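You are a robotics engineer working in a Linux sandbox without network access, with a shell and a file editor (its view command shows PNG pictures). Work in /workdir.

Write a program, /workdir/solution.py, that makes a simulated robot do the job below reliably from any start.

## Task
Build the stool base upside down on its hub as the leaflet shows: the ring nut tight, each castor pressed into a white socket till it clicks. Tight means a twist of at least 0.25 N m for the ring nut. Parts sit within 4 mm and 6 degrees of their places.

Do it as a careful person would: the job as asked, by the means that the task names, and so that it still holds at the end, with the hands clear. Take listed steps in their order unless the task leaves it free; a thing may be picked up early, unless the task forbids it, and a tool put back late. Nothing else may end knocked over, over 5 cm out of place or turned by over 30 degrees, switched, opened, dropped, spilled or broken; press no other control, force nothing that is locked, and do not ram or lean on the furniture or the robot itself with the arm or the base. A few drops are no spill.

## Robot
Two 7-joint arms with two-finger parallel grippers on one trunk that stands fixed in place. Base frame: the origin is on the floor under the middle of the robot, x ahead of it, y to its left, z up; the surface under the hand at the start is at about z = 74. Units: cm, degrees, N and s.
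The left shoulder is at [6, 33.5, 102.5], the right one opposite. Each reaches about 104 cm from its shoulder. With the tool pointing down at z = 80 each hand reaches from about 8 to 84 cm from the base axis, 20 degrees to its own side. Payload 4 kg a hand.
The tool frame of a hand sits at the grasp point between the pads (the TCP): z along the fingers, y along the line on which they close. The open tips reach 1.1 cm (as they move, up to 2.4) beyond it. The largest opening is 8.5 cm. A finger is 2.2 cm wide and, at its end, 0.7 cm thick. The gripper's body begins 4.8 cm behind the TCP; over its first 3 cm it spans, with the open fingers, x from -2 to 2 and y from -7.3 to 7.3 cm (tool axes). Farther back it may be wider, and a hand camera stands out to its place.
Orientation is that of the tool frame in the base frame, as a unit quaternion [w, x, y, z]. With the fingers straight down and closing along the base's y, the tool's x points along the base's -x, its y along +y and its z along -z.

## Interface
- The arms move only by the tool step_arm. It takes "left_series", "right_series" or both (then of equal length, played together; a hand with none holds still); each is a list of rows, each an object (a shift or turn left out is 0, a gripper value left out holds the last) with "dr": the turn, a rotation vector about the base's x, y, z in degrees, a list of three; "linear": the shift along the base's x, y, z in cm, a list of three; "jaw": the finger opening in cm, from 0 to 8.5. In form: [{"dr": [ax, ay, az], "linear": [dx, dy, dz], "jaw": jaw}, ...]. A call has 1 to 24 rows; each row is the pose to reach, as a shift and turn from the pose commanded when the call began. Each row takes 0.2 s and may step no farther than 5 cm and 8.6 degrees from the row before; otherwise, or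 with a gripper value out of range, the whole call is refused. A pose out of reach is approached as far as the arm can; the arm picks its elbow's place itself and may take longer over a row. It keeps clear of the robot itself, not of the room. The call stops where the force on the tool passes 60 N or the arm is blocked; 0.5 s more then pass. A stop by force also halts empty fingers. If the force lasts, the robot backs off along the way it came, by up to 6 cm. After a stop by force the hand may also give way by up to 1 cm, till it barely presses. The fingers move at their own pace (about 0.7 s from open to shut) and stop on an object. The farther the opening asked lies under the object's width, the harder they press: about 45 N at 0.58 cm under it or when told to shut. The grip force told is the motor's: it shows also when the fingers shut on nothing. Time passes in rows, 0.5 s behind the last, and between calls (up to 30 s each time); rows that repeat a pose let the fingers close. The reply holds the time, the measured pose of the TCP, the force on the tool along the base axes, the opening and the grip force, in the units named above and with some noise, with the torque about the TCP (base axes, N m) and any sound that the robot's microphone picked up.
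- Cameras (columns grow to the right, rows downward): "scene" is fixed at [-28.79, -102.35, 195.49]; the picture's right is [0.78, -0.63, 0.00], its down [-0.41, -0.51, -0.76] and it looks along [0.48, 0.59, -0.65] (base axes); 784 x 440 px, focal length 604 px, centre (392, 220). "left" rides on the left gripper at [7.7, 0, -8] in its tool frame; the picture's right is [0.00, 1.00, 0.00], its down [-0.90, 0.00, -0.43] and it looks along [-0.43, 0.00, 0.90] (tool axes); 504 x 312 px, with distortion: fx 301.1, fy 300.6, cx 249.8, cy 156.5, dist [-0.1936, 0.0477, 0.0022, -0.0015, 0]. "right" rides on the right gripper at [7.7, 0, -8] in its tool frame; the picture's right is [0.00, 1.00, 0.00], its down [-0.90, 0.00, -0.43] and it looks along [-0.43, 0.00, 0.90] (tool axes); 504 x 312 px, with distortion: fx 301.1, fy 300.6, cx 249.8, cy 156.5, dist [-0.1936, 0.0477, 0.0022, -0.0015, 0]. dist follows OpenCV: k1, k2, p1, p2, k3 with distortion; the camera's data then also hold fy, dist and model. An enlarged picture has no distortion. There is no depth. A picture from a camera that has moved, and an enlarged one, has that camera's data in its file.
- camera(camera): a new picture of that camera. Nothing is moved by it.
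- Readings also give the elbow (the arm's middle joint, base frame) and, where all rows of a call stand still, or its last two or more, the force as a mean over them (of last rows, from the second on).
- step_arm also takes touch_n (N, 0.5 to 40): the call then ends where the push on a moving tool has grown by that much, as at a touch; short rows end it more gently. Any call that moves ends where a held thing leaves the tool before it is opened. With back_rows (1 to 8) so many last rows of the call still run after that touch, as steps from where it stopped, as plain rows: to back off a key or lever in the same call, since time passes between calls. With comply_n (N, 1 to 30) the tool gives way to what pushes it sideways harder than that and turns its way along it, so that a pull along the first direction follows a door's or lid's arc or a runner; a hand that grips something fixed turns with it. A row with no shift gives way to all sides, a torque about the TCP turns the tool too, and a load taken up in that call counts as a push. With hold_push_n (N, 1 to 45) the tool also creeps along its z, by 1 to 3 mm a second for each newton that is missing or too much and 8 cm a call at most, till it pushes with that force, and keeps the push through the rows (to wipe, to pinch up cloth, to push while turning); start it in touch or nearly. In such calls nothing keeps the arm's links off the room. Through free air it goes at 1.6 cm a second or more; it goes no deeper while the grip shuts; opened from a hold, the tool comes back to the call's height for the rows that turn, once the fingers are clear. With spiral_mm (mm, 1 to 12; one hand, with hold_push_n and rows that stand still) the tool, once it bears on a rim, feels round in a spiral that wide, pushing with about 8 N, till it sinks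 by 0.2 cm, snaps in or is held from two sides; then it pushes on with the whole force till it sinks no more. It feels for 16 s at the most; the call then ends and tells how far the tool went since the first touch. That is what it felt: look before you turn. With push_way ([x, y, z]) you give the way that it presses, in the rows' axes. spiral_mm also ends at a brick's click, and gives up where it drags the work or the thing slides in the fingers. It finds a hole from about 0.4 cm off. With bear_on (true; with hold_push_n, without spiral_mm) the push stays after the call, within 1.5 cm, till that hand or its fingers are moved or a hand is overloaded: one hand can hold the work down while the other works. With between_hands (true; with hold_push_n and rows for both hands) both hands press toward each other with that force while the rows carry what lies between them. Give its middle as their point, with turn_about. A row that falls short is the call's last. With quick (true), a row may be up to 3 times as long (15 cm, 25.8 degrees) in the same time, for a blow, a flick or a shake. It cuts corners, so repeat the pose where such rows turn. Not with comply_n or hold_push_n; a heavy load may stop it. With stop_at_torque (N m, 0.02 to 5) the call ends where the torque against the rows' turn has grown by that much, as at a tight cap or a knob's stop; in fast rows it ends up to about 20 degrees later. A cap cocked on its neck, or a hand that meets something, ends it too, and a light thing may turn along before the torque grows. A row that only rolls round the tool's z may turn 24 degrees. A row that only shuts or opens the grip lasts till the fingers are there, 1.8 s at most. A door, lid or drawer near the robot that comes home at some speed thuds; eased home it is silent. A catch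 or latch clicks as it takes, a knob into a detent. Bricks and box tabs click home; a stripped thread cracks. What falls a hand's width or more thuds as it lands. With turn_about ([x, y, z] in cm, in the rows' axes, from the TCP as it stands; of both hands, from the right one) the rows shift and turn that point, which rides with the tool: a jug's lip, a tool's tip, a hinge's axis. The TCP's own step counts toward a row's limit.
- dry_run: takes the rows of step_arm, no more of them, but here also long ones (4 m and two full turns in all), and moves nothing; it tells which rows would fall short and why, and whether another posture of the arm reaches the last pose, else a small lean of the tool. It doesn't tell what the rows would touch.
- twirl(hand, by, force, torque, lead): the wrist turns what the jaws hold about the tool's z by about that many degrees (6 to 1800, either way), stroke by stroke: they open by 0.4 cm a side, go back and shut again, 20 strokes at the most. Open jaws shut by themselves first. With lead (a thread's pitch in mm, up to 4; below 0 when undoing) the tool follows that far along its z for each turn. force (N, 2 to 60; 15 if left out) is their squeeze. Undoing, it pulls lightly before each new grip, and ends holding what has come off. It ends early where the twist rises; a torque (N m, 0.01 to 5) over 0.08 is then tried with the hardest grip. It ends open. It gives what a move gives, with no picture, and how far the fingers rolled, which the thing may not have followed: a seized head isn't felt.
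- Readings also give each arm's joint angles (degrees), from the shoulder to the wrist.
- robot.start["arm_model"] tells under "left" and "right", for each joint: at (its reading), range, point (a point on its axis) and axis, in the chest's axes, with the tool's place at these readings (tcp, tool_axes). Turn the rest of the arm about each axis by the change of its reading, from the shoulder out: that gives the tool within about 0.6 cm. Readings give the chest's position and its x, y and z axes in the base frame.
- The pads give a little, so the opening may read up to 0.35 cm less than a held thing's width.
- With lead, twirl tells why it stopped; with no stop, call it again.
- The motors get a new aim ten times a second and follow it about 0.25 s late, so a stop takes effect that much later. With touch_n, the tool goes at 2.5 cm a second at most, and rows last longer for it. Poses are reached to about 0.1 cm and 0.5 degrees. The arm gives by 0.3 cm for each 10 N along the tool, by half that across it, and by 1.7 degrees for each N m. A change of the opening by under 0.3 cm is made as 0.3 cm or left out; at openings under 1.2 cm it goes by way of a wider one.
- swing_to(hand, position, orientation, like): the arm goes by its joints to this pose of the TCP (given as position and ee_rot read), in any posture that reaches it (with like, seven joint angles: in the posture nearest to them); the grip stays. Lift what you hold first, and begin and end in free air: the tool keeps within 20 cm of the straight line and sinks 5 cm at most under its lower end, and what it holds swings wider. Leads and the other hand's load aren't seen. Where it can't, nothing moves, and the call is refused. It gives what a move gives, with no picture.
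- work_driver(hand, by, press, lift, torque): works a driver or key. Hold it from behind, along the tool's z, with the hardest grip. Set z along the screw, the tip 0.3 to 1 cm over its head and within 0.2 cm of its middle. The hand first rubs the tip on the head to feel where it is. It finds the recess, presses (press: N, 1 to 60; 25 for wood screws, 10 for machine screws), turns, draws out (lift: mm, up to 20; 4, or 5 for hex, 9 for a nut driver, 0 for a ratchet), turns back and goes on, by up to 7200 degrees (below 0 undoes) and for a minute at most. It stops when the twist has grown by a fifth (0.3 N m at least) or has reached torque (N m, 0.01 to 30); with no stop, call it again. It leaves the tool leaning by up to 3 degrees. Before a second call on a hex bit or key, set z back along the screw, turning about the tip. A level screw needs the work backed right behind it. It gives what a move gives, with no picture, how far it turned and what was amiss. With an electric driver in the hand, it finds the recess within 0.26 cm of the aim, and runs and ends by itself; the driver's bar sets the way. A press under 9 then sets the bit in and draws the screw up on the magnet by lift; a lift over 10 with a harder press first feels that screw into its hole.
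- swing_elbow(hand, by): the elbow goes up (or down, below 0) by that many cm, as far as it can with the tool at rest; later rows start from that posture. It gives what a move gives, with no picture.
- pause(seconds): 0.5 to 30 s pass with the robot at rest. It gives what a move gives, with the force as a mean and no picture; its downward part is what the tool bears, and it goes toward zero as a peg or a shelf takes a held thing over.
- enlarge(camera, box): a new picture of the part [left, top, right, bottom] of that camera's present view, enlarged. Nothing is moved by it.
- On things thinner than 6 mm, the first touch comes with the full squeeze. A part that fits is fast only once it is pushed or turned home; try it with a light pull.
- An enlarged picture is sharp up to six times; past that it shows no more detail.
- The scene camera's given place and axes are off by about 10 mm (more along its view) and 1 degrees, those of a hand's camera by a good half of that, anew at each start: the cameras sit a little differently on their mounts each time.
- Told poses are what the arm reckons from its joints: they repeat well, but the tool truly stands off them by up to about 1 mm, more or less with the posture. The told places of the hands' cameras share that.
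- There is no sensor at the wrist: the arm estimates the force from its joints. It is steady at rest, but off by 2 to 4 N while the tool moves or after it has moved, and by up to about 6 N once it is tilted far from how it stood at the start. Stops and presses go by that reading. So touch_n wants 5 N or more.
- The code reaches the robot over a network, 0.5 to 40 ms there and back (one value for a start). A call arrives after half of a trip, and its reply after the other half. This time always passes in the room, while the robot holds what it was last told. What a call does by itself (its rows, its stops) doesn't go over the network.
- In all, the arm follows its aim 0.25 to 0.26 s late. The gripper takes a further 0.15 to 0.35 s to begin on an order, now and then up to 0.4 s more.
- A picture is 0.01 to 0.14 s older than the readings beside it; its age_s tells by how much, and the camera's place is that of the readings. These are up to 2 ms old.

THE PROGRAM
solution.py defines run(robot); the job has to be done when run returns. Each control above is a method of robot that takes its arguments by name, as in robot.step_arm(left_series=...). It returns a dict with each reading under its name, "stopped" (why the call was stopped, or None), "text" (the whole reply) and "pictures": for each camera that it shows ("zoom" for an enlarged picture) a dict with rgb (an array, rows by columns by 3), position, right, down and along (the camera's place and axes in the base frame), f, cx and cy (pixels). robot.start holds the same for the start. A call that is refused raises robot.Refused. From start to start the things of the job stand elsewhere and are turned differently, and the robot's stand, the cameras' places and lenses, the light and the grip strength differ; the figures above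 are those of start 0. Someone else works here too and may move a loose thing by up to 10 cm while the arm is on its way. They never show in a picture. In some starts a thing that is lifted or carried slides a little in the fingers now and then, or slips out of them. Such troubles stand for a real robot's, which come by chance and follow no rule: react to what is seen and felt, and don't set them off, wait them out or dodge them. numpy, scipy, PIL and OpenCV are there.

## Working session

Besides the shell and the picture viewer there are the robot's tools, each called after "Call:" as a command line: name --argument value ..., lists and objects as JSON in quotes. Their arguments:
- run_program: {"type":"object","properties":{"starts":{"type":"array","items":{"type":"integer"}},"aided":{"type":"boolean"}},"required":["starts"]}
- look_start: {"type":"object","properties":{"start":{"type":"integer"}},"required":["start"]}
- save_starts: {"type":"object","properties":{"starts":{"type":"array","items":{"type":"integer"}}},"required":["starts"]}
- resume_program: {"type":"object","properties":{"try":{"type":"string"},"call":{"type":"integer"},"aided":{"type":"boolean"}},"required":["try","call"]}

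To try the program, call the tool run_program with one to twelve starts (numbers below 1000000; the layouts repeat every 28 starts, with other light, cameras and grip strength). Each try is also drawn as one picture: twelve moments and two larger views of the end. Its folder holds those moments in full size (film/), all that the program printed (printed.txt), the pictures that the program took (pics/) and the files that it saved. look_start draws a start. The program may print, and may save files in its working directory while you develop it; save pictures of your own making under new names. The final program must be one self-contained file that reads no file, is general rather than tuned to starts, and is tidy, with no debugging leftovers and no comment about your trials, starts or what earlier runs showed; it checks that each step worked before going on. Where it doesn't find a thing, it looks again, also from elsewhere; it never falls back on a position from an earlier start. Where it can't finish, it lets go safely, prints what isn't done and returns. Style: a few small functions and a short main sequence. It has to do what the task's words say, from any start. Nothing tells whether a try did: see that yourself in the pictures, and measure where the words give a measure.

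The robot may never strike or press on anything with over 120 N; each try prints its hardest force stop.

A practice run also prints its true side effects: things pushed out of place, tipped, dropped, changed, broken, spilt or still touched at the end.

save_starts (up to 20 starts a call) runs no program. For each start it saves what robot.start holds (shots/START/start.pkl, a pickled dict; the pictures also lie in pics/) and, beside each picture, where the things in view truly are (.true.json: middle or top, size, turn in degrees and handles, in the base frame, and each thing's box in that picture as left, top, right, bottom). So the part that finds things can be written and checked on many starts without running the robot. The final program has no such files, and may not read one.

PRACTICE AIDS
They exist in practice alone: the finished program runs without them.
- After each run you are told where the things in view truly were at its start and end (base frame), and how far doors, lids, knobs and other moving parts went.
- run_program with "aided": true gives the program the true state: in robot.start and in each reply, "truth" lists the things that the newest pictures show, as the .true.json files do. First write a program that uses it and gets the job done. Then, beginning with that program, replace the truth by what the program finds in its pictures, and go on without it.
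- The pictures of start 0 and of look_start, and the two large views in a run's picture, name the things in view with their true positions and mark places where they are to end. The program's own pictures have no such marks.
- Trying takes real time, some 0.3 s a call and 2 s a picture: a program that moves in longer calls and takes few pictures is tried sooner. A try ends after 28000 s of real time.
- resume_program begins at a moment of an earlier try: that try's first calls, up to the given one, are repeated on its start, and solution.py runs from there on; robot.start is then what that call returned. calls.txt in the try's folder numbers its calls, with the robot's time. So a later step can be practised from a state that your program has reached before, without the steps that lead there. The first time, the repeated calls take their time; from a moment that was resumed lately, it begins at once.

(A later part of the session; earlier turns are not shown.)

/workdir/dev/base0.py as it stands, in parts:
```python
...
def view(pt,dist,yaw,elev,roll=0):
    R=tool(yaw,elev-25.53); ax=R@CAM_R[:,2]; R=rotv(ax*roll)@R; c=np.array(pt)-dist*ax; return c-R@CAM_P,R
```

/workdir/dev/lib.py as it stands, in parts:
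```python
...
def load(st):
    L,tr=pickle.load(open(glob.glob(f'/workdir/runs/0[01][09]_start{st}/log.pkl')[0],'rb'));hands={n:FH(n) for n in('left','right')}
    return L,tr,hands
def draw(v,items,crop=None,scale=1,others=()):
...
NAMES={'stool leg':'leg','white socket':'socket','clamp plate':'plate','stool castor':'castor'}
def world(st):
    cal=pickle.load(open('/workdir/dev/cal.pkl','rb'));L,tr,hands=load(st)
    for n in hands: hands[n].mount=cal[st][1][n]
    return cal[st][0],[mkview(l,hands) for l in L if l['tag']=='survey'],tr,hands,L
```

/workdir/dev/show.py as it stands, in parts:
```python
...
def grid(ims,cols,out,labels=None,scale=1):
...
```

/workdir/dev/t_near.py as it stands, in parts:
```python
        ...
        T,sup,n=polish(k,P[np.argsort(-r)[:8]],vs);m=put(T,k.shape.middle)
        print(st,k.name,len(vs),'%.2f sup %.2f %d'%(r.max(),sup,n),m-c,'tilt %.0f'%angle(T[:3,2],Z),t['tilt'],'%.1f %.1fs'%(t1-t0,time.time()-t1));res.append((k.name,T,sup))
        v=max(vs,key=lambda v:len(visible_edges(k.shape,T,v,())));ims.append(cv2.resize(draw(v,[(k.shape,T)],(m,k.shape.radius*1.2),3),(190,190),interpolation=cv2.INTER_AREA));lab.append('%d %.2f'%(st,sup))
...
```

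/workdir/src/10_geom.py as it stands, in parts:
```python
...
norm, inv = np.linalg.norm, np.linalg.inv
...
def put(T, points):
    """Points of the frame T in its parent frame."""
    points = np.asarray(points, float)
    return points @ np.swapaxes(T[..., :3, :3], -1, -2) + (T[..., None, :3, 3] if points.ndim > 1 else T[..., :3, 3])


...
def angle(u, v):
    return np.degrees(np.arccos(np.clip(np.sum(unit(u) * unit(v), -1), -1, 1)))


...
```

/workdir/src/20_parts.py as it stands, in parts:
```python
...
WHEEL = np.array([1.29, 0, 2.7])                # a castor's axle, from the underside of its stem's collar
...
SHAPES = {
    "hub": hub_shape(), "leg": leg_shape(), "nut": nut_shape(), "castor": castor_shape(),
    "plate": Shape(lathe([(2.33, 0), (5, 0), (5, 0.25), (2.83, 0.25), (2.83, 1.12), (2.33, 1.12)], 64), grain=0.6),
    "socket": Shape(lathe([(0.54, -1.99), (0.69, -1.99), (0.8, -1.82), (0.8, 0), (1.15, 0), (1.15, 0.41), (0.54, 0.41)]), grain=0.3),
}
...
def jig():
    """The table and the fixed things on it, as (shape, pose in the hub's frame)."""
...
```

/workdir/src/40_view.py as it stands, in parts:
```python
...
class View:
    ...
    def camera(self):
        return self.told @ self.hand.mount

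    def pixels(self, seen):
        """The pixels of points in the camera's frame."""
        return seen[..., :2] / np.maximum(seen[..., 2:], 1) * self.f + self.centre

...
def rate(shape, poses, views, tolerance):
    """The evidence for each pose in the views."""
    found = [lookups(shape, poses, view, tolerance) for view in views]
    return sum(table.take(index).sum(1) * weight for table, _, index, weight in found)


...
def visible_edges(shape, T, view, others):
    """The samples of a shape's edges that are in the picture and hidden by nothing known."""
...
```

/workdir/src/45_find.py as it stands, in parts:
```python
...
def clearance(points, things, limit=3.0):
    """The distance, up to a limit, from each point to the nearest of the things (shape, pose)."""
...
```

```bash
cd /workdir; cat src/30_arm.py src/40_view.py src/45_find.py
```

```text
# ---------------------------------------------------------------- arm kinematics

UPPER, FORE, HAND = 42.08, 31.44, 30.95
JOINT_RANGE = np.array([175, 126, 175, 145, 175, 117, 175])
DOWN = np.diag([-1.0, 1, -1, 1])        # fingers down, camera on the robot's side
LENS = np.array([[0, -0.9024, -0.431, 7.7], [1, 0, 0, 0], [0, -0.431, 0.9024, -8], [0, 0, 0, 1]])
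LENS_TILT = 25.5


def tool_pose(at, heading=0.0, lean=0.0):
    """The fingers at a place, leaning from the vertical toward a heading; the camera is on the other side."""
    return pose(at) @ spin(Z, heading) @ spin(Y, -np.asarray(lean)) @ DOWN


def postures(side, T, swivels=(0, -20, 20, -45, 45)):
    """For tool poses (n, 4, 4): joint angles (n, k, 7) and how far each posture is from a limit, in degrees."""
    tx, tz = T[:, None, :3, 0], T[:, None, :3, 2]
    to_wrist = T[:, None, :3, 3] - HAND * tz - (6, 33 * side, 102.5)
    far, way = norm(to_wrist, axis=-1, keepdims=True), unit(to_wrist)
    along = (UPPER ** 2 - FORE ** 2 + far ** 2) / (2 * far)
    up, swivel = unit(Z - way[..., 2:] * way), np.radians(swivels)[:, None]
    out = np.cos(swivel) * up + np.sin(swivel) * np.cross(way, up)
    elbow = along * way + np.sqrt(np.maximum(UPPER ** 2 - along ** 2, 0.1)) * out
    links = [np.broadcast_to(Z, elbow.shape), unit(elbow), unit(to_wrist - elbow), np.broadcast_to(tz, elbow.shape)]
    hinges = [Y] + [unit(np.cross(a, b)) for a, b in zip(links, links[1:])] + [np.cross(tx, tz)]
    q = []
    for i, link in enumerate(links):
        roll = np.arctan2(np.sum(np.cross(hinges[i], hinges[i + 1]) * link, -1), np.sum(hinges[i] * hinges[i + 1], -1))
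        q += [np.degrees(roll) * side * (-1 if i == 0 else 1)] + [angle(link, after) for after in links[i + 1:i + 2]]
    q = np.stack(q, -1)
    q = (np.concatenate([q, q * (1, 1, 1, 1, 1, -1, 1) + (0, 0, 0, 0, 180, 0, 180)], 1) + 180) % 360 - 180
    slack = np.minimum((JOINT_RANGE - abs(q)).min(-1), 5 * (UPPER + FORE - far[..., 0]))
    return q, np.minimum(slack, 90 - q[..., 1])


def forward(model, q):
    """The tool's poses, in the chest's frame, at joint angles (n, 7)."""
    T = np.eye(4)
    for at, point, axis, angles in zip(model["at"], model["point"], model["axis"], q.T):
        T = T @ pose(point) @ spin(np.array(axis), angles - at) @ pose(-np.array(point))
    return T @ np.r_[np.c_[np.transpose(model["tool_axes"]), model["tcp"]], [[0, 0, 0, 1]]]


# ---------------------------------------------------------------- pictures

class View:
    """What a hand's camera shows, joined from enlarged pictures, with the fingers masked."""

    def __init__(self, hand, tiles):
        self.hand, self.tool, self.gap = hand, hand.pose, hand.gap
        axes = np.transpose([tiles[0][key] for key in ("right", "down", "along")])
        self.told = pose(tiles[0]["position"], Rotation.from_matrix(axes).as_rotvec(degrees=True))
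        self.f = tiles[0]["f"]
        corners = np.array([(np.array([(0, 0), t["rgb"].shape[1::-1]]) - (t["cx"], t["cy"])) * self.f / t["f"] for t in tiles])
        self.centre = -corners[:, 0].min(0) - 0.5
        self.size = np.round(corners[:, 1].max(0) - corners[:, 0].min(0)).astype(int)
        rgb, shown = np.zeros((*self.size[::-1], 3), np.float32), np.zeros(self.size[::-1], bool)
        for tile in tiles:
            scale = self.f / tile["f"]
            warp = np.c_[scale * np.eye(2), self.centre - scale * (np.array([tile["cx"], tile["cy"]]) - 0.5)]
            part = cv2.warpAffine(np.dstack([tile["rgb"], np.ones(tile["rgb"].shape[:2])]).astype(np.float32), warp, self.size)
            new, part = part[..., 3] > 0.99, part[..., :3]
            both = shown & new & (part.min(2) > 15)
            rgb[new] = part[new] * (np.median(rgb[both] / part[both]) if both.any() else 1)
            shown |= new
        self.image = cv2.GaussianBlur(np.sqrt(rgb * 255), (0, 0), 1)
        self.shown = cv2.erode(shown.astype(np.uint8), np.ones((9, 9)), borderValue=0)
        self.clear, self.tables = self.shown.copy(), {}
        for piece in finger_corners(self.gap):
            outline = cv2.convexHull(self.pixels(put(inv(self.camera) @ self.tool, piece)).astype(np.int32))
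            cv2.fillConvexPoly(self.clear, outline, 0)
            cv2.polylines(self.clear, [outline], True, 0, int(self.f / 50))

    @property
    def camera(self):
        return self.told @ self.hand.mount

    def pixels(self, seen):
        """The pixels of points in the camera's frame."""
        return seen[..., :2] / np.maximum(seen[..., 2:], 1) * self.f + self.centre

    def sample(self, picture, points):
        """What a map of the view holds at these points of the room, and which of them are in clear sight."""
        u, v = np.clip(self.pixels(put(inv(self.camera), points)), 0, self.size - 1).astype(int).T
        return picture[v, u], self.clear[v, u] > 0

    def table(self, level):
        """Maps, at 1 / 2**level size, of the evidence for an edge in each of eight directions."""
        if level not in self.tables:
            image, fine = self.image, max(level - 2, 0)
            for _ in range(fine):
                image = cv2.pyrDown(image)
            gx, gy = (cv2.Sobel(image, -1, *k) / 8 for k in ((1, 0), (0, 1)))
            xx, yy, xy = (gx * gx).sum(2), (gy * gy).sum(2), (gx * gy).sum(2)
            way, strength = np.arctan2(2 * xy, xx - yy) / 2, (xx + yy) / (xx + yy + 40)
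            step = 2 ** (level - fine)
            edges = np.array([cv2.GaussianBlur(cv2.dilate(strength * np.cos(way - k * np.pi / 8) ** 8, np.ones((step + 1,) * 2))
                                               [::step, ::step], (0, 0), 0.7) for k in range(8)])
            evidence = (edges - edges.mean(0) - 0.04) * self.clear[::2 ** level, ::2 ** level]
            self.tables[level] = np.pad(np.float32(evidence), ((0, 0), (MARGIN, MARGIN), (MARGIN, MARGIN)))
        return self.tables[level]

    def nearest_edges(self, at, across, reach):
        """From each pixel, how far along its line the likeliest edge is, and how clear that is."""
        steps = np.arange(-reach - 2, reach + 3)
        line = at[:, None] + across[:, None] * steps[:, None]
        profile = sum(cv2.remap(self.image, *np.float32(line + aside * across[:, None, ::-1] * (1, -1)).transpose(2, 0, 1),
                                cv2.INTER_LINEAR, borderMode=cv2.BORDER_REPLICATE) for aside in (-1.5, 0, 1.5))
        slope = norm(profile[:, 2:] - profile[:, :-2], axis=2) / 6
        a, b, c = slope[:, :-2], slope[:, 1:-1], slope[:, 2:]
        off = steps[2:-2] + np.clip((a - c) / np.minimum(2 * (a - 2 * b + c), -1e-6), -0.5, 0.5)
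        strength = np.where((b >= a) & (b >= c) & (b > 1.5), b / (b + 5), 0)
        best = np.arange(len(at)), (strength * np.exp(-(off / (0.7 * reach)) ** 2)).argmax(1)
        return off[best], strength[best]


MARGIN = 32


# ---------------------------------------------------------------- finding things

SIGHTS = np.array([(np.sqrt(1 - z * z) * np.cos(2.39996 * k), np.sqrt(1 - z * z) * np.sin(2.39996 * k), z)
                   for k, z in enumerate(np.linspace(-0.995, 0.995, 160))])


@lru_cache(None)
def template(shape, sight):
    """Evenly spread samples (place, direction, length) of the outline that is seen from one side."""
    spacing = shape.radius / 25
    seen = shape.outline(shape.middle + 30 * SIGHTS[sight], spacing)
    picked = np.append(seen, 0)[np.linspace(0, len(seen) - 1, 96).astype(int)]
    return np.float32(np.c_[shape.edges[picked, :6], np.full(96, shape.edges[seen, 12].clip(spacing).sum() / 96)])


def lookups(shape, poses, view, tolerance, stride=1):
    """A view's table at this tolerance, its scale, where in it the samples of each pose fall, and their weight."""
    M = inv(view.camera) @ poses
    middle, turn = put(M, shape.middle), M[:, :3, :3].transpose(0, 2, 1)
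    level = int(np.clip(np.round(np.log2(tolerance * view.f / norm(middle[0]))), 1, 5))
    sights, which = np.unique((-np.einsum("nij,nj->ni", turn, middle) @ SIGHTS.T).argmax(1), return_inverse=True)
    samples = np.array([template(shape, sight)[::stride] for sight in sights])[which]
    seen = put(M, samples[..., :3])
    across = np.cross(samples[..., 3:6] @ turn, seen)
    way = np.round(np.arctan2(across[..., 1], across[..., 0]) * (8 / np.pi)).astype(int) % 8
    table = view.table(level)
    u, v = np.moveaxis(view.pixels(seen) / 2 ** level + MARGIN + 0.5, -1, 0).astype(int)
    return table, 2 ** level, np.ravel_multi_index((way, v, u), table.shape, mode="clip"), samples[:, 0, 6] * stride


def rate(shape, poses, views, tolerance):
    """The evidence for each pose in the views."""
    found = [lookups(shape, poses, view, tolerance) for view in views]
    return sum(table.take(index).sum(1) * weight for table, _, index, weight in found)


def scan(shape, turns, places, views, tolerance):
    """The evidence for each of the turns at each place."""
    evidence = np.zeros((len(places), len(turns)), np.float32)
    cell = min(norm(view.camera[:3, 3] - places.mean(0)) for view in views) / 6
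    cells = np.unique((places - places.min(0)) // cell, axis=0, return_inverse=True)[1].ravel()
    for k in range(cells.max() + 1):
        group = np.flatnonzero(cells == k)
        middle = places[group].mean(0)
        for view in views:
            pixels = view.pixels(put(inv(view.camera), np.vstack([middle, places[group]])))
            if (abs(pixels[0] / view.size - 0.5) < 0.6).all():
                table, scale, index, weight = lookups(shape, pose(middle) @ turns, view, tolerance, 2)
                shifts = np.round((pixels[1:] - pixels[0]) / scale).astype(int) @ (1, table.shape[2])
                shifts, which = np.unique(shifts, return_inverse=True)
                evidence[group] += np.array([table.take(index + shift, mode="clip").sum(1) * weight for shift in shifts])[which]
    return evidence


def settle(shape, poses, views, tolerance, plausible=lambda poses: 1):
    """The best pose that a random search finds round the given ones."""
    for size in tolerance * np.geomspace(1.3, 0.4, 5):
        poses = poses[np.argsort(-rate(shape, poses, views, size) * plausible(poses))[:8]]
        steps = random.normal(size=(2, 240, 3)) * random.uniform(0.2, 1, (2, 240, 1)) * size
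        steps[:, :8] = 0
        poses = poses[np.arange(240) % len(poses)] @ pose(shape.middle) @ pose(steps[0], steps[1] * 110 / shape.radius) @ pose(-shape.middle)
    return poses[np.argmax(rate(shape, poses, views, 0.4 * tolerance) * plausible(poses))]


def visible_edges(shape, T, view, others):
    """The samples of a shape's edges that are in the picture and hidden by nothing known."""
    eye = view.camera[:3, 3]
    local_eye = put(inv(T), eye)
    edges = shape.edges[shape.outline(local_eye, max(3 * norm(local_eye - shape.middle) / view.f, shape.radius / 45))]
    u, v = np.clip(view.pixels(put(inv(view.camera) @ T, edges[:, :3])), 0, view.size - 1).astype(int).T
    edges = edges[view.shown[v, u] > 0]
    for other, place in [] if others is None else [(fingers(round(view.gap, 1)), view.tool), *others]:
        edges = edges[~other.hides(put(inv(place) @ T, edges[:, :3]), put(inv(place), eye), 0.05)]
    return edges


def fit(shape, T, views, others=(), reach=0.25, trust=(1, 1, 1, 10, 10, 10), prior=None):
    """Draw a pose onto the edges of the views; also gives the share of its outline that lies on edges, and how much is seen."""
    prior = T if prior is None else prior
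    stiffness = np.diag(1 / np.square(trust))
    for turn, span in enumerate(reach * 0.7 ** np.arange(7)):
        if turn % 4 == 0:
            samples = [(view, edges) for view in views if len(edges := visible_edges(shape, T, view, others)) > 5]
        middle = put(T, shape.middle)
        H, g = stiffness.copy(), stiffness @ np.r_[put(prior, shape.middle) - middle, turn_between(T, prior)]
        hits = []
        for view, edges in samples:
            M = inv(view.camera) @ T
            seen = put(M, edges[:, :3])
            across, pixel = unit(np.cross(edges[:, 3:6] @ M[:3, :3].T, seen)[:, :2]), seen[:, 2] / view.f
            steps = max(3, int(span / pixel.mean()))
            off, strength = view.nearest_edges(view.pixels(seen), across, steps)
            normal = np.c_[across, -np.sum(across * seen[:, :2], 1) / seen[:, 2]] @ view.camera[:3, :3].T
            J = np.c_[normal, np.radians(np.cross(put(T, edges[:, :3]) - middle, normal))]
            weight = strength / (1 + (off / (0.3 * steps)) ** 2) ** 2 / (pixel + 0.04) ** 2
            H, g = H + J.T @ (J * weight[:, None]), g + J.T @ (weight * off * pixel)
            hits += list((abs(off) < np.maximum(1.3, 0.04 / pixel)) & (strength > 0.3))
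        step = np.linalg.solve(H, g)
        T = pose(step[:3]) @ turned_about(T, middle, step[3:])
    return T, float(sum(hits)) / (len(hits) + 5), len(hits)


def lattice(low, high, step):
    return np.stack(np.meshgrid(*[np.arange(a, b + 1e-6, step) for a, b in zip(low, high)]), -1).reshape(-1, 3)


def pads_seen(view):
    """The middle of the finger pads in a view's camera frame, or None where they don't stand out."""
    pads = Shape(*map(hull, finger_corners(view.gap)[::4]))
    fits = [fit(pads, view.tool @ pose(shift * Z), [view], None, 0.2, (1, 1, 1, 0.3, 0.3, 0.3)) for shift in (-0.3, 0, 0.3)]
    T, support, _ = max(fits, key=lambda found: found[1])
    return put(inv(view.camera), T[:3, 3]) if support > 0.7 else None


def calibrate(hub, sightings):
    """Set the cameras' mounts so that the sightings (view, pose) of the hub and of the pads agree; gives the hub's pose."""
    hands = list({view.hand: None for view, _ in sightings})
    hubs, pads = [(view, inv(view.camera) @ T) for view, T in sightings], []

    def unpack(x):
        return hub @ pose(x[:3], (0, 0, x[3])), dict(zip(hands, (pose(m[:3], m[3:]) for m in x[4:].reshape(-1, 6))))

    def errors(x):
        (true_hub, mounts), rows = unpack(x), [x[4:] / 0.6]
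        for view, seen in hubs:
            T = view.told @ mounts[view.hand] @ seen
            rows += [(T - true_hub)[:3, 3] / 0.06, turn_between(true_hub, T) / 0.25]
        return np.concatenate(rows + [(put(view.told @ mounts[view.hand], seen) - view.tool[:3, 3]) / 0.05 for view, seen in pads])
    for first in (True, False):
        hub, mounts = unpack(least_squares(errors, np.zeros(4 + 6 * len(hands)), loss="soft_l1").x)
        for hand in hands:
            hand.mount = mounts[hand]
        pads = [(view, seen) for view, _ in hubs if first and (seen := pads_seen(view)) is not None]
    return hub
def resting(shape, tilts, yaw_step):
    """A shape in each tilt at every yaw, with its middle over the origin and its lowest point on it."""
    turns = (spin(Z, np.arange(0, 360, yaw_step))[:, None] @ np.array(tilts)).reshape(-1, 4, 4)
    shifts = -put(turns, shape.middle)
    shifts[:, 2] = -put(turns, shape.edges[::3, :3])[..., 2].min(1)
    return pose(shifts) @ turns


def about(point, turns):
    return pose(point) @ turns @ pose(-np.asarray(point))


class Kind:
    """A kind of part: its colour against the board's, how it may lie, and which of its poses look alike."""

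    def __init__(self, name, count, tolerance, colour, rests, rise=1.6):
        self.name, self.count, self.shape, self.tolerance = name, count, SHAPES[name], tolerance
        self.colour, self.rise = colour, rise
        rests = [resting(self.shape, *rest) for rest in rests]
        self.turns, self.rests = np.vstack(rests), np.repeat(range(len(rests)), [len(rest) for rest in rests])


def dark(light, warmth, redness):
    return (light < -0.4) & (warmth < -0.15) & (redness > -0.45)


LEG = Kind("leg", 5, 0.5, dark, [(spin(Y, [0, 9, 16]), 9), (spin(X, [90, -90]), 9), ([spin(X, 180) @ spin(Y, 8)], 9)])
CASTOR = Kind("castor", 5, 0.3, dark, [(spin(Y, [-95, 0, 180]), 20), (spin(X, [90, 60, 30, -30]) @ spin(Y, -95), 30)], 2.8)
SOCKET = Kind("socket", 5, 0.17, lambda light, warmth, redness: (light > -0.05) & (warmth < -0.17),
              [(spin(X, [0]), 360), (spin(X, [180]), 360), (spin(X, [79]), 20)])
PLATE = Kind("plate", 1, 0.35, lambda light, warmth, redness: light > -0.5,
             [(spin(X, [0]), 360), (spin(X, [15]), 60), (spin(X, [170]), 60)])
NUT = Kind("nut", 1, 0.3, lambda light, warmth, redness: redness > 0.45, [(spin(Z, [0, 15, 30, 45]), 360), (spin(X, [20, 45, 90]), 30)])
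KINDS = (PLATE, NUT, LEG, CASTOR, SOCKET)


def clearance(points, things, limit=3.0):
    """The distance, up to a limit, from each point to the nearest of the things (shape, pose)."""
    flat = points.reshape(-1, 3)
    gaps, low, high = np.full(len(flat), limit), flat.min(0), flat.max(0)
    for shape, T in things:
        middle = put(T, shape.middle)
        if norm(middle - np.clip(middle, low, high)) < shape.radius + limit:
            local = put(inv(T), flat)
            near = np.flatnonzero(((local > shape.low - limit) & (local < shape.high + limit)).all(1))
            gaps[near] = np.minimum(gaps[near], shape.distance(local[near]))
    return gaps.reshape(points.shape[:-1])


def plausible(shape, poses, things):
    """A factor that is 1 for poses that rest on the things, and less for those that reach into them or float."""
    gap = clearance(put(poses, shape.skin[::1 if len(poses) == 1 else 4]), things, 1).min(1)
    gap = np.minimum(gap, clearance(put(poses, shape.corners), things, 1).min(1))
    return np.clip(np.minimum(1.3 + 1.5 * gap, 1.15 - 0.4 * gap), 0.01, 1)


STEM = SHAPES["castor"].only(lambda x, y, z: (z < 0.9) & (np.hypot(x, y) < 0.95))
STEM_TURNS = about(WHEEL, spin(X, [0, 180])[:, None] @ spin(Y, np.arange(0, 360, 4))).reshape(-1, 4, 4)


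def with_stem(T, views, things, hub):
    """Turn a castor about its axle till its stem is in a hole of the rails, or where the views show it."""
    poses = T @ STEM_TURNS
    to_hole = norm(put(poses, -2.1 * Z)[:, None] - put(hub, RAIL_HOLES), axis=-1).min(1)
    if to_hole.min() < 0.55:
        return poses[to_hole.argmin()]
    evidence = rate(STEM, poses, views, 0.3) + rate(STEM, poses, views, 0.15)
    gap = clearance(put(poses, STEM.corners), things, 1).min(1)
    return poses[np.argmax(evidence * np.interp(gap, (-0.5, -0.15, 0.1, 0.6), (0, 1, 1, 0.7)))]


def polish(kind, poses, views, things, hub):
    """The best fit near the given poses: pose, support and amount seen."""
    shape, tolerance = kind.shape, kind.tolerance
    T = settle(shape, poses, views, tolerance)
    T, support, seen = fit(shape, T, views, things, 0.6 * tolerance)
    if kind is CASTOR:
        T = with_stem(T, views, things, hub)
        support, seen = fit(shape, T, views, things, 0.05)[1:]
    return T, support * plausible(shape, T[None], things)[0], seen


def coloured(kind, points, views, hub):
    """Which of the points have the kind's colour close by in most views."""
    votes, voters = np.zeros(len(points)), np.zeros(len(points))
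    for view in views:
        board, clear = view.sample(view.image, put(hub, lattice((-18, -43, BOARD), (21, 43, BOARD), 1)))
        red, green, blue = 2 * np.log((view.image + 1) / np.percentile(board[clear], 60, axis=0)).T if clear.sum() > 40 else [None] * 3
        if red is not None:
            size = int(1.3 * kind.shape.radius.clip(0, 3.5) * view.f / norm(view.camera[:3, 3] - points, axis=1).min())
            match = kind.colour((red + green + blue) / 3, red - blue, red - green).T
            match, clear = view.sample(cv2.blur(np.float32(match), (size, size)), points)
            votes, voters = votes + (match > 0.08) * clear, voters + clear
    return votes > 0.6 * voters


def search(kind, views, low, high, things, hub):
    """Yields the fits of a kind in a region, roughly the likeliest first; what the caller adds to the things is left out."""
    shape = kind.shape
    places = lattice((*low[:2], hub[2, 3] + TABLE), (*high[:2], hub[2, 3] + TABLE + kind.rise), 1.5 * kind.tolerance)
    middles = places + put(kind.turns[0], shape.middle)
    keep = np.flatnonzero(coloured(kind, middles, views, hub))
    if not len(keep):
        return
    places, middles, evidence = places[keep], middles[keep], scan(shape, kind.turns, places[keep], views, kind.tolerance)
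    best = evidence.max(1)
    while True:
        best[clearance(middles, things, 1) < 0.1] = 0
        if best.max() <= 0:
            return
        near = np.flatnonzero(norm(places[:, :2] - places[best.argmax(), :2], axis=1) < 0.3 * shape.radius + 0.8)
        seeing = [view for view in views if (abs(view.pixels(put(inv(view.camera), middles[best.argmax()])) / view.size - 0.5) < 0.5).all()]
        poses, value = pose(places[near[evidence[near].argmax(0)]]) @ kind.turns, evidence[near].max(0)
        fits, peak = [], best.max()
        for rest in range(kind.rests.max() + 1):
            left = kind.rests == rest
            for _ in range(2):
                if left.any() and seeing and not any(support > 0.72 for _, support, _ in fits):
                    first = np.flatnonzero(left)[value[left].argmax()]
                    alike = left & (np.einsum("nij,ij->n", poses[:, :3, :3], poses[first, :3, :3]) > 2.5)
                    fits.append(polish(kind, poses[alike], seeing, things, hub))
                    left &= ~alike
        best[near] = 0
        fits = [found for found in fits if all(other is not shape or norm(put(T, shape.middle) - put(found[0], shape.middle)) > 1.3
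                                               for other, T in things)]
        if fits:
            yield *max(fits, key=lambda found: found[1]), peak
```

```bash
cd /workdir; cat dev/lib.py dev/t_all.py dev/all.sh dev/e5.py dev/base0.py dev/show.py
```

```text
import sys,pickle,time,glob,os
os.environ['OMP_NUM_THREADS']=os.environ['OPENBLAS_NUM_THREADS']='1'
for f in sorted(glob.glob('/workdir/src/*.py')): exec(compile(open(f).read(),f,'exec'))
from show import grid
cv2.setNumThreads(1)
np.set_printoptions(precision=2,suppress=True,linewidth=170)
class FH:
    def __init__(s,n): s.name=n;s.mount=np.eye(4);s.white=np.ones(3,np.float32)*255*200;s.gap=8.5
def mkview(l,hands):
    h=hands[l['hand']];p=l['pics'][0];C=pose(p['position'],Rotation.from_matrix(np.transpose([p[k] for k in('right','down','along')])).as_rotvec(degrees=True));h.pose=l['T'] if 'exact' in l else C@inv(LENS);h.gap=l['gap']
    v=View(h,[{**p,'rgb':cv2.imdecode(p['rgb'],1)} for p in l['pics']]);v.tag=l['tag'];return v
def load(st):
    L,tr=pickle.load(open(glob.glob(f'/workdir/runs/0[01][09]_start{st}/log.pkl')[0],'rb'));hands={n:FH(n) for n in('left','right')}
    return L,tr,hands
def draw(v,items,crop=None,scale=1,others=()):
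    im=np.clip(v.image**2/255,0,255).astype(np.uint8)
    if scale!=1: im=cv2.resize(im,None,fx=scale,fy=scale,interpolation=cv2.INTER_CUBIC)
    for sh,T,*c in items:
        e=visible_edges(sh,T,v,others)
        for q in v.pixels(put(inv(v.camera)@T,e[:,:3])): cv2.circle(im,tuple(np.round(((q+.5)*scale-.5)*16).astype(int)),11,c[0] if c else (0,255,0),-1,cv2.LINE_AA,4)
    if crop is not None:
        p,r=crop;c=put(inv(v.camera),p);q=(v.pixels(c)+.5)*scale;R=int(r*v.f/c[2]*scale);im=cv2.getRectSubPix(im,(2*R,2*R),tuple(map(float,q)))
    return im
def box_places(lo,hi,step): return np.stack(np.meshgrid(*[np.arange(a,b+1e-6,step) for a,b in zip(lo,hi)]),-1).reshape(-1,3)
NAMES={'stool leg':'leg','white socket':'socket','clamp plate':'plate','stool castor':'castor'}
def world(st):
    cal=pickle.load(open('/workdir/dev/cal.pkl','rb'));L,tr,hands=load(st)
    for n in hands: hands[n].mount=cal[st][1][n]
    return cal[st][0],[mkview(l,hands) for l in L if l['tag']=='survey'],tr,hands,L
from lib import *
import lib,itertools
J=jig();out={}
for st in map(int,sys.argv[1:]):
    hub,views,tr,hands,L=world(st);things=[(s,hub@T) for s,T in J]+[(SHAPES['hub'],hub)];out[st]=[];txt='';t0=time.time();ims=[]
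    for k in KINDS:
        lo,hi=hub[:3,3]+(-25,-62,TABLE),hub[:3,3]+(22,52,TABLE);txt+=' | '+k.name[:3];found=0;left=[t for t in tr if NAMES[t['name']]==k.name]
        for T,sup,n,ev in itertools.islice(search(k,views,lo,hi,things,hub),k.count+6):
            m=put(T,k.shape.middle);t=min(left,key=lambda t:norm(m-t['centre']),default=None);d=norm(m-t['centre']) if t else 0;dt=angle(T[:3,2],Z)-t['tilt'] if t else 0;ok=d<.5 and abs(dt)<12
            txt+=' %s%.0f'%('' if ok else '*' if d>2 else '?',sup*100)
            if sup>.48:
                things.append((k.shape,T));out[st].append((k.name,T,sup));found+=1
                if d<2 and t: left=[x for x in left if x is not t]
                if not ok:
                    txt+='(%.1f %.0f/%s)'%(d,angle(T[:3,2],Z),t['tilt']);vs=sorted(views,key=lambda v:-len(visible_edges(k.shape,T,v,()))/norm(v.camera[:3,3]-T[:3,3]))[:3]
                    ims.append(np.hstack([cv2.resize(draw(v,[(k.shape,T)],(m,k.shape.radius*1.4),3),(170,170),interpolation=cv2.INTER_AREA) for v in vs]))
                if found==k.count: break
        for t in left: txt+=' MISS%s'%t['centre']
    print(st,txt,'%.0fs'%(time.time()-t0),flush=True)
    pickle.dump((out[st],ims),open(f'/tmp/all{st}.pkl','wb'))
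cd /workdir/dev; python3 t_all.py 0 1 2 3 4 5 6 > /tmp/a.txt 2>&1 & cd /workdir/dev; python3 t_all.py 7 8 9 10 11 12 15 >/tmp/b.txt 2>&1; wait; cat /tmp/a.txt /tmp/b.txt
python3 -c "
import pickle,glob;from show import grid
I=[(s,i) for s in [*range(13),15] for i in pickle.load(open(f'/tmp/all{s}.pkl','rb'))[1]]
I and grid([i for s,i in I],3,'../v/a.png',[s for s,i in I])"
import pickle,time
LOG=[]
def rd(r,n):
    T=np.eye(4);q=r[n+'_ee_rot'];T[:3,:3]=Rotation.from_quat([*q[1:],q[0]]).as_matrix();T[:3,3]=r[n+'_position'];return T
def run(robot):
    t0=time.time();tm={'swing':[],'pic':[]}
    def swing(n,T):
        q,s=postures(1 if n=='left' else -1,T[None]);i=(np.minimum(s[0],15)-np.tile([0,2,2,5,5],2)).argmax();x=Rotation.from_matrix(T[:3,:3]).as_quat()
        t=time.time()
        try: r=robot.swing_to(hand=n,position=list(T[:3,3]),orientation=[x[3],*x[:3]],like=list(q[0,i]))
        except robot.Refused as e: print('refused',n,T[:3,3],s.max(),q[0,i].round(),e);return None
        tm['swing'].append(time.time()-t)
        if abs(q[0,i]-r[n+'_joint angles']).max()>15: print(n,q[0,i].round(),r[n+'_joint angles'])
        return r
    def viewpose(n,pt,d,head,el):
        h,e=[a.ravel() for a in np.meshgrid(head+np.arange(-90,91,10),el+np.arange(-20,21,5))]
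        T=tool_pose((0,0,0),h,e-LENS_TILT);C=T@LENS;T=pose(np.array(pt)-d*C[:,:3,2]-C[:,:3,3])@T
        s=postures(1 if n=='left' else -1,T)[1].max(1);cost=abs(h-head)*.3+abs(e-el)+1000*(s<6)+1000*(put(T,WRIST.skin[0])[...,0].max(1)>88)
        i=cost.argmin()
        return T[i]
    def shot(n,r,tag,boxes):
        if r is None: return
        pics=[]
        for b in boxes:
            t=time.time();e=robot.enlarge(camera=n,box=b);tm['pic'].append(time.time()-t);p=dict(e['pictures']['zoom']);p['rgb']=cv2.imencode('.png',p['rgb'])[1];pics.append(p)
        LOG.append(dict(tag=tag,hand=n,T=rd(r,n),gap=r[n+'_finger_gap'],pics=pics))
    TILES=[[0,0,262,162],[242,0,504,162],[0,150,262,312],[242,150,504,312]]
    tr=robot.start['truth'];ys=[t['centre'][1] for t in tr if t['name']=='stool leg' and t['tilt']==0 and t['yaw']==90];y0=np.median(ys)-32.8
    hub=np.array([67.5,y0,79.])
    for n,s in(('left',1),('right',-1)):
        r=swing(n,tool_pose((42,s*24,112),-s*25,10));shot(n,r,'find',TILES)
    for n,o,s in(('right','left',-1),('left','right',1)):
        swing(o,tool_pose((36,-s*50,112),0,10))
        for head,el,d in((-s*25,42,27),(-s*100,22,30),(-s*200,8,27)):
            r=swing(n,viewpose(n,hub,d,head,el));shot(n,r,'hub',[[126,78,378,234]])
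        for dx,dy,head,el,d in((-4,17,180,5,40),(-4,42,180,5,40),(-2,36,s*70,30,42),(-5,32,-s*25,30,42)):
            r=swing(n,viewpose(n,hub+[dx,s*dy,-3],d,head,el));shot(n,r,'survey',TILES)
    pickle.dump((LOG,tr),open('log.pkl','wb'))
    print(round(time.time()-t0))
import numpy as np, pickle, time, cv2
from scipy.spatial.transform import Rotation as Rot

def rotv(v): return Rot.from_rotvec(np.radians(v)).as_matrix()
def logr(R): return np.degrees(Rot.from_matrix(R).as_rotvec())
def unit(v): v=np.asarray(v,float); return v/np.linalg.norm(v)
DOWN=np.diag([-1.,1,-1])
def tool(yaw=0,tilt=0):
    """tilt>0: fingers lean away (toward +x at yaw 0)"""
    return rotv([0,0,yaw])@rotv([0,-tilt,0])@DOWN
CAM_P=np.array([7.7,0,-8.]); CAM_R=np.array([[0,1,0],[-.9024,0,-.431],[-.431,0,.9024]]).T
LOG=[]
class Hand:
    def __init__(s,robot,name):
        s.robot,s.name=robot,name; s.take(robot.start)
    def take(s,r):
        s.r=r
        if s.name+'_position' in r:
            s.p=np.array(r[s.name+'_position'],float); q=r[s.name+'_ee_rot']
            s.R=Rot.from_quat([*q[1:],q[0]]).as_matrix(); s.q=r.get(s.name+'_joint angles'); s.gap=r[s.name+'_finger_gap']; s.F=np.array(r[s.name+'_force'])
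        return r
    def rows(s,rows,**k): return s.take(s.robot.step_arm(**{s.name+'_series':rows},**k))
    def go(s,p=None,R=None,jaw=None,step=4.,**k):
        p=s.p if p is None else np.array(p,float); R=s.R if R is None else R
        while True:
            d=p-s.p; w=logr(R@s.R.T)
            n=max(1,int(np.ceil(max(np.linalg.norm(d)/step,np.linalg.norm(w)/8))))
            rows=[dict(linear=list(d*(i+1)/n),dr=list(w*(i+1)/n),**({} if jaw is None else dict(jaw=jaw))) for i in range(min(n,24))]
            r=s.rows(rows,**k)
            if n<=24 or r['stopped']: break
        e=np.linalg.norm(p-s.p),np.linalg.norm(logr(R@s.R.T))
        if r['stopped'] or e[0]>.3 or e[1]>1: print('go',s.name,p.round(1),'err',np.round(e,2),r['stopped'],s.q)
        return r
    def jaw(s,j): return s.rows([dict(jaw=j)])
    def aim(s,pt,dist,yaw,elev):
        """camera looks at pt from dist; elev = angle of the view from vertical, toward yaw"""
        R=tool(yaw,elev-25.53); c=np.array(pt)-dist*(R@CAM_R[:,2]); return s.go(c-R@CAM_P,R)
    def shot(s,tag,pt=None,zoom=None):
        if zoom is None:
            r=s.robot.camera(camera=s.name); pic=r['pictures'][s.name]
        else:
            c=(s.R@CAM_R).T@(np.array(pt)-s.p-s.R@CAM_P); x,y=c[:2]/c[2]; r2=x*x+y*y; k=1-.19*r2+.047*r2*r2
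            u,v=250+301*x*k,156+301*y*k; w,h=252/zoom,156/zoom
            u=np.clip(u,w,504-w); v=np.clip(v,h,312-h)
            r=s.robot.enlarge(camera=s.name,box=[float(u-w),float(v-h),float(u+w),float(v+h)]); pic=r['pictures']['zoom']
        LOG.append(dict(tag=tag,hand=s.name,p=s.p,R=s.R,q=s.q,gap=s.gap,pic=pic,truth=r.get('truth')))
        return pic
def dump(): pickle.dump(LOG,open('log.pkl','wb'))

L1,L2,L3=42.08,31.44,30.95
LIM=np.array([175,126,175,145,175,117,175.])
def rz(a):
    c,s,o=np.cos(a),np.sin(a),np.zeros_like(a); return np.stack([c,-s,o,s,c,o,o,o,o+1],-1).reshape(a.shape+(3,3))
def ry(a):
    c,s,o=np.cos(a),np.sin(a),np.zeros_like(a); return np.stack([c,o,s,o,o+1,o,-s,o,c],-1).reshape(a.shape+(3,3))
def ik(name,p,R):
    side=1 if name=='left' else -1
    S=np.array([6,33*side,102.5]); d=p-L3*R[:,2]-S; D=np.linalg.norm(d); u=d/D
    a=(L1**2-L2**2+D*D)/(2*D); h=np.sqrt(max(L1**2-a*a,1)); v0=unit([0,0,1]-u[2]*u); v1=np.cross(u,v0)
    psi=np.radians(np.arange(-70,71,10.))
    E=a*u+h*(np.cos(psi)[:,None]*v0+np.sin(psi)[:,None]*v1)
    q1=np.arctan2(E[:,1],E[:,0]); q2=np.arctan2(np.hypot(E[:,0],E[:,1]),E[:,2]); A=rz(q1)@ry(q2)
    f=np.einsum('nji,nj->ni',A,d-E); q3=np.arctan2(f[:,1],f[:,0]); q4=np.arctan2(np.hypot(f[:,0],f[:,1]),f[:,2])
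    M=(A@rz(q3)@ry(q4)).transpose(0,2,1)@R@np.diag([-1,-1,1.])
    q5=np.arctan2(M[:,1,2],M[:,0,2]); q6=np.arccos(np.clip(M[:,2,2],-1,1)); q7=np.arctan2(M[:,2,1],-M[:,2,0])
    q=np.degrees(np.stack([-q1,q2,q3,q4,q5,q6,q7],-1)); q[:,::2]*=side
    q=np.vstack([q,q*[1,1,1,1,1,-1,1]+[0,0,0,0,180,0,180]]); q=(q+180)%360-180
    m=(LIM-abs(q)).min(1); sc=np.minimum(m,20)-np.tile(abs(np.degrees(psi)),2)*.15
    i=sc.argmax(); return q[i],min(m[i],(L1+L2-D)*5)
def swing(s,p,R):
    q,m=ik(s.name,np.array(p,float),R); x=Rot.from_matrix(R).as_quat()
    try: r=s.take(s.robot.swing_to(hand=s.name,position=list(map(float,p)),orientation=[x[3],*x[:3]],like=list(q)))
    except s.robot.Refused as e: print('refused',p,m,e); return False
    print('swing',np.round(p,1),'m %.0f'%m,q.round(),s.q,'err %.2f %.2f'%(np.linalg.norm(s.p-p),np.linalg.norm(logr(R@s.R.T))),r['stopped'],r['time_s']); return True
Hand.swing=swing
def view(pt,dist,yaw,elev,roll=0):
    R=tool(yaw,elev-25.53); ax=R@CAM_R[:,2]; R=rotv(ax*roll)@R; c=np.array(pt)-dist*ax; return c-R@CAM_P,R
import pickle,sys,numpy as np
from PIL import Image,ImageDraw
def grid(ims,cols,out,labels=None,scale=1):
    ims=[Image.fromarray(i) for i in ims]
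    if scale!=1: ims=[i.resize((int(i.width*scale),int(i.height*scale)),Image.LANCZOS) for i in ims]
    w=max(i.width for i in ims);h=max(i.height for i in ims)
    M=Image.new('RGB',(w*cols,h*((len(ims)+cols-1)//cols)));d=ImageDraw.Draw(M)
    for k,i in enumerate(ims):
        M.paste(i,(k%cols*w,k//cols*h))
        if labels: d.text((k%cols*w+3,k//cols*h+3),str(labels[k]),fill=(255,0,255))
    M.save(out)
if __name__=='__main__':
    L=pickle.load(open(sys.argv[1]+'/log.pkl','rb'))
    sel=[(i,l) for i,l in enumerate(L) if l['tag'] in sys.argv[3:] or str(i) in sys.argv[3:]]
    grid([l['pic']['rgb'] for i,l in sel],3,sys.argv[2],[f"{i} {l['tag']}" for i,l in sel])
```

View /workdir/start0/pics/000_scene.png

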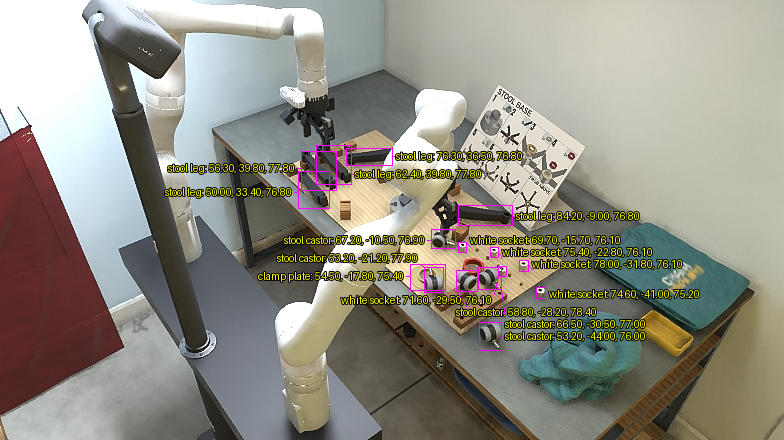

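```bash
cd /workdir; ls v runs runs/010_start1 pics shots/0; cat shots/0/pics/000_scene.true.json | head -c 2500; nproc; free -m
```

```text
pics:

runs:
002_start0
004_start1
005_start1
006_start1
007_start1
008_start15
009_start0
009_start15
010_start1
010_start10
010_start11
010_start12
010_start2
010_start3
010_start4
010_start5
010_start6
010_start7
010_start8
010_start9

runs/010_start1:
calls.txt
film
film.png
log.pkl
pics
printed.txt
solution.py

shots/0:
pics
start.pkl

v:
a.png
b.png
c.png
{"time_s": 0.0, "things": [{"name": "stool leg", "centre": [50.0, 33.4, 76.8], "size": [17.5, 3.0, 5.8], "yaw": 82.0, "tilt": 11, "foot_top_z": [72.3, 81.4], "box": [298, 171, 329, 208]}, {"name": "white socket", "centre": [69.7, -15.7, 76.1], "size": [2.3, 2.2, 2.4], "yaw": -155.0, "tilt": 0, "foot_top_z": [74.9, 77.3], "box": [458, 242, 466, 252]}, {"name": "stool leg", "centre": [56.3, 39.8, 77.8], "size": [17.5, 3.0, 5.8], "yaw": 90.0, "tilt": 0, "foot_top_z": [74.9, 80.7], "box": [301, 151, 336, 190]}, {"name": "white socket", "centre": [75.4, -22.8, 76.1], "size": [2.3, 2.2, 2.4], "yaw": 99.0, "tilt": 0, "foot_top_z": [74.9, 77.3], "box": [490, 247, 498, 257]}, {"name": "stool leg", "centre": [62.4, 39.8, 77.8], "size": [17.5, 3.0, 5.8], "yaw": 90.0, "tilt": 0, "foot_top_z": [74.9, 80.7], "box": [316, 145, 351, 184]}, {"name": "white socket", "centre": [71.6, -29.5, 76.1], "size": [2.3, 2.2, 2.4], "yaw": 0.0, "tilt": 0, "foot_top_z": [74.9, 77.3], "box": [498, 266, 506, 276]}, {"name": "stool leg", "centre": [76.3, 36.5, 76.8], "size": [17.5, 3.0, 5.8], "yaw": 156.0, "tilt": 11, "foot_top_z": [72.3, 81.4], "box": [346, 148, 392, 165]}, {"name": "white socket", "centre": [74.6, -41.0, 75.2], "size": [2.3, 2.2, 2.4], "yaw": 146.0, "tilt": 0, "foot_top_z": [74.0, 76.4], "box":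 [536, 287, 545, 298]}, {"name": "stool leg", "centre": [84.2, -9.0, 76.8], "size": [17.5, 3.0, 5.8], "yaw": -50.0, "tilt": 11, "foot_top_z": [72.3, 81.4], "box": [458, 205, 512, 225]}, {"name": "white socket", "centre": [78.0, -31.8, 76.1], "size": [2.3, 2.2, 2.4], "yaw": 65.0, "tilt": 0, "foot_top_z": [74.9, 77.3], "box": [519, 260, 528, 271]}, {"name": "clamp plate", "centre": [54.5, -17.8, 75.4], "size": [10.0, 10.0, 1.1], "yaw": -90.0, "tilt": 0, "foot_top_z": [74.9, 76.0], "box": [410, 264, 445, 290]}, {"name": "stool castor", "centre": [53.2, -44.0, 76.0], "size": [4.2, 4.2, 6.6], "yaw": 79.0, "tilt": 95, "foot_top_z": [73.6, 78.4], "box": [479, 322, 501, 350]}, {"name": "stool castor", "centre": [53.2, -21.2, 77.9], "size": [4.2, 4.2, 6.6], "yaw": -116.0, "tilt": 135, "foot_top_z": [74.1, 81.7], "box": [424, 267, 443, 292]}, {"name": "stool castor", "centre": [67.2, -10.5, 76.9], "size": [4.2, 4.2, 6.6], "yaw": 118.0, "tilt": 95, "foot_top_z": [74.5, 79.3], "box": [431, 229, 455, 248]}, {"name": "stool castor", "centre": [58.8, -28.2, 78.4], "size": [4.2, 4.2, 6.6], "yaw": 0.0, "tilt": 2, "foot_top_z": [75.0, 81.8], "box": [456, 270, 477, 291]}, {"name": "stool castor", "ce2
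               total        used        free      shared  buff/cache   available
Mem:            3984         299        3651          13         255        3684
Swap:              0           0           0
```

```bash
cd /workdir/dev; cat t_c.py; cat > t_s.py <<'E'
from lib import *
import itertools
J=jig();ims=[];lab=[];out=[]
for st in map(int,sys.argv[1:]):
    hub,views,tr,hands,L=world(st);things=[(s,hub@T) for s,T in J]+[(SHAPES['hub'],hub)]
    got=pickle.load(open(f'/tmp/all{st}.pkl','rb'))[0]
    for name,T,sup in got:
        if name!='castor': continue
        m=put(T,CASTOR.shape.middle);t=min([t for t in tr if NAMES[t['name']]=='castor'],key=lambda t:norm(m-t['centre']))
        print(st,m,t['centre'],'tilt %.0f/%s'%(angle(T[:3,2],Z),t['tilt']),'axle',T[:3,1],'stem',-T[:3,2],'sup %.2f'%sup)
E
ls /tmp/all*.pkl; python3 t_s.py 0 1 2
```

```text
from lib import *
near=pickle.load(open('near.pkl','rb'));ims=[]
for st,j in((0,2),(0,0),(15,2),(4,4),(15,3)):
    hub,views,tr,hands,L=world(st);T=[r[1] for r in near[st] if r[0]=='castor'][j];S=CASTOR.shape
    vs=sorted(views,key=lambda v:-len(visible_edges(S,T,v,()))/norm(v.camera[:3,3]-T[:3,3]))[:5]
    ims+=[cv2.resize(draw(v,[(S,T)],(put(T,WHEEL),5.3),4),(300,300),interpolation=cv2.INTER_AREA) for v in vs]
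grid(ims,5,'../v/a.png')
/tmp/all0.pkl
/tmp/all1.pkl
/tmp/all10.pkl
/tmp/all11.pkl
/tmp/all12.pkl
/tmp/all15.pkl
/tmp/all2.pkl
/tmp/all3.pkl
/tmp/all4.pkl
/tmp/all5.pkl
/tmp/all6.pkl
/tmp/all7.pkl
/tmp/all8.pkl
/tmp/all9.pkl
0 [65.92 -8.5  76.1 ] [67.2, -10.5, 76.9] tilt 59/95 axle [-0.85 -0.53 -0.  ] stem [-0.46  0.73 -0.51] sup 0.70
0 [ 66.7  -28.03  76.55] [66.5, -30.5, 77.0] tilt 76/102 axle [-1.    0.05 -0.04] stem [ 0.06  0.97 -0.23] sup 0.69
0 [ 53.19 -21.23  77.84] [53.2, -21.2, 77.9] tilt 132/135 axle [-0.89  0.45  0.04] stem [0.36 0.65 0.66] sup 0.78
0 [ 58.81 -28.24  78.4 ] [58.8, -28.2, 78.4] tilt 2/2 axle [-0.01  1.    0.01] stem [-0.03  0.   -1.  ] sup 0.68
0 [ 53.99 -41.73  75.37] [53.2, -44.0, 76.0] tilt 56/95 axle [ 0.96 -0.28  0.03] stem [ 0.25  0.79 -0.56] sup 0.69
1 [62.32 -2.87 76.76] [62.3, -2.9, 76.9] tilt 89/95 axle [-0.97 -0.26  0.02] stem [-0.26  0.97 -0.02] sup 0.71
1 [ 65.24 -36.97  76.07] [65.1, -37.0, 76.0] tilt 100/95 axle [-0.88  0.46 -0.05] stem [0.45 0.88 0.17] sup 0.68
1 [ 68.81 -22.44  76.79] [68.7, -22.5, 76.9] tilt 92/95 axle [-0.99  0.15 -0.01] stem [0.15 0.99 0.03] sup 0.71
1 [ 62.76 -26.22  76.63] [60.1, -25.9, 76.9] tilt 86/95 axle [ 0.13  0.99 -0.03] stem [ 0.99 -0.13 -0.07] sup 0.57
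1 [ 47.2  -33.77  76.32] [45.5, -35.7, 76.0] tilt 105/95 axle [ 0.77 -0.64  0.02] stem [0.62 0.74 0.26] sup 0.56
2 [ 63.39 -13.61  76.41] [61.1, -12.5, 76.9] tilt 84/95 axle [0.47 0.88 0.01] stem [ 0.88 -0.46 -0.1 ] sup 0.50
2 [ 58.23 -47.95  76.01] [58.1, -48.1, 76.0] tilt 94/95 axle [-0.08 -1.    0.02] stem [-0.99  0.08  0.07] sup 0.64
2 [ 65.55 -29.11  76.91] [65.6, -29.2, 76.9] tilt 95/95 axle [0.93 0.37 0.02] stem [ 0.37 -0.93  0.08] sup 0.71
2 [ 77.7  -47.45  76.23] [77.7, -47.7, 76.0] tilt 98/95 axle [ 0.95 -0.31  0.05] stem [-0.31 -0.94  0.14] sup 0.66
2 [ 53.11 -34.77  77.84] [53.1, -34.8, 77.8] tilt 21/18 axle [-0.81 -0.59 -0.02] stem [ 0.23 -0.28 -0.93] sup 0.66
```

```bash
cd /workdir/dev; cat > t_s.py <<'E'
from lib import *
J=jig();ims=[];lab=[]
for st,j in((0,0),(0,4),(1,3),(2,0)):
    hub,views,tr,hands,L=world(st);things=[(s,hub@T) for s,T in J]+[(SHAPES['hub'],hub)]
    T=[T for name,T,sup in pickle.load(open(f'/tmp/all{st}.pkl','rb'))[0] if name=='castor'][j]
    m=put(T,WHEEL);S=CASTOR.shape
    vs=[view for view in views if (abs(view.pixels(put(inv(view.camera), m)) / view.size - 0.5) < 0.5).all()]
    poses=T@STEM_TURNS
    e1,e2=rate(STEM,poses,vs,.3),rate(STEM,poses,vs,.15)
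    gap = clearance(put(poses, STEM.corners), things, 1).min(1)
    for i in np.argsort(-e1-e2)[:6]: print(st,i,'%.2f %.2f gap %.2f'%(e1[i],e2[i],gap[i]),-poses[i,:3,2])
    print(T[:3,3],m)
    vs=sorted(vs,key=lambda v:-len(visible_edges(S,T,v,()))/norm(v.camera[:3,3]-T[:3,3]))[:4]
    ims+=[cv2.resize(draw(v,[(S,T),(STEM,poses[(e1+e2).argmax()],(255,0,0))],(m,5.3),4),(300,300),interpolation=cv2.INTER_AREA) for v in vs]
grid(ims,4,'../v/a.png')
E
python3 t_s.py
```

```text
0 6 5.60 5.97 gap -1.00 [-0.31  0.49 -0.82]
0 7 4.93 5.65 gap -1.00 [-0.28  0.44 -0.85]
0 5 5.05 5.29 gap -1.00 [-0.34  0.54 -0.77]
0 1 5.16 4.84 gap -1.00 [-0.44  0.7  -0.57]
0 8 4.82 4.77 gap -2.00 [-0.24  0.39 -0.89]
0 2 4.66 4.91 gap -1.00 [-0.42  0.66 -0.62]
[65.6  -7.99 74.36] [66.49 -9.41 76.84]
0 0 4.25 4.85 gap 0.00 [ 0.25  0.79 -0.56]
0 1 3.97 4.84 gap 0.00 [ 0.26  0.83 -0.5 ]
0 136 4.11 4.40 gap -2.00 [ 0.24  0.75 -0.62]
0 137 3.71 4.22 gap -2.00 [ 0.23  0.71 -0.67]
0 2 3.34 4.13 gap 0.00 [ 0.26  0.86 -0.44]
0 89 3.50 3.70 gap 0.00 [ 0.24  0.75 -0.62]
[ 54.5  -39.97  75.57] [ 53.66 -42.8   76.03]
1 0 1.94 1.89 gap 0.00 [ 0.99 -0.13 -0.07]
1 89 1.64 1.36 gap 0.00 [ 0.99 -0.13  0.  ]
1 88 1.34 1.04 gap 0.00 [ 0.99 -0.13  0.07]
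1 1 1.19 1.09 gap 0.00 [ 0.98 -0.13 -0.14]
1 114 1.00 0.97 gap -1.00 [ 0.03 -0.03 -1.  ]
1 2 0.80 0.71 gap 0.00 [ 0.97 -0.13 -0.21]
[ 64.06 -26.43  75.34] [ 61.49 -26.05  76.81]
2 0 4.61 4.07 gap 0.00 [ 0.88 -0.46 -0.1 ]
2 89 4.09 3.43 gap 0.00 [ 0.88 -0.47 -0.03]
2 1 3.76 2.90 gap 0.00 [ 0.87 -0.46 -0.17]
2 88 3.54 2.59 gap 0.00 [ 0.88 -0.47  0.04]
2 4 2.95 3.10 gap 0.00 [ 0.82 -0.43 -0.37]
2 2 3.18 2.70 gap 0.00 [ 0.86 -0.45 -0.24]
[ 64.52 -14.2   75.08] [ 62.26 -13.01  76.63]
```

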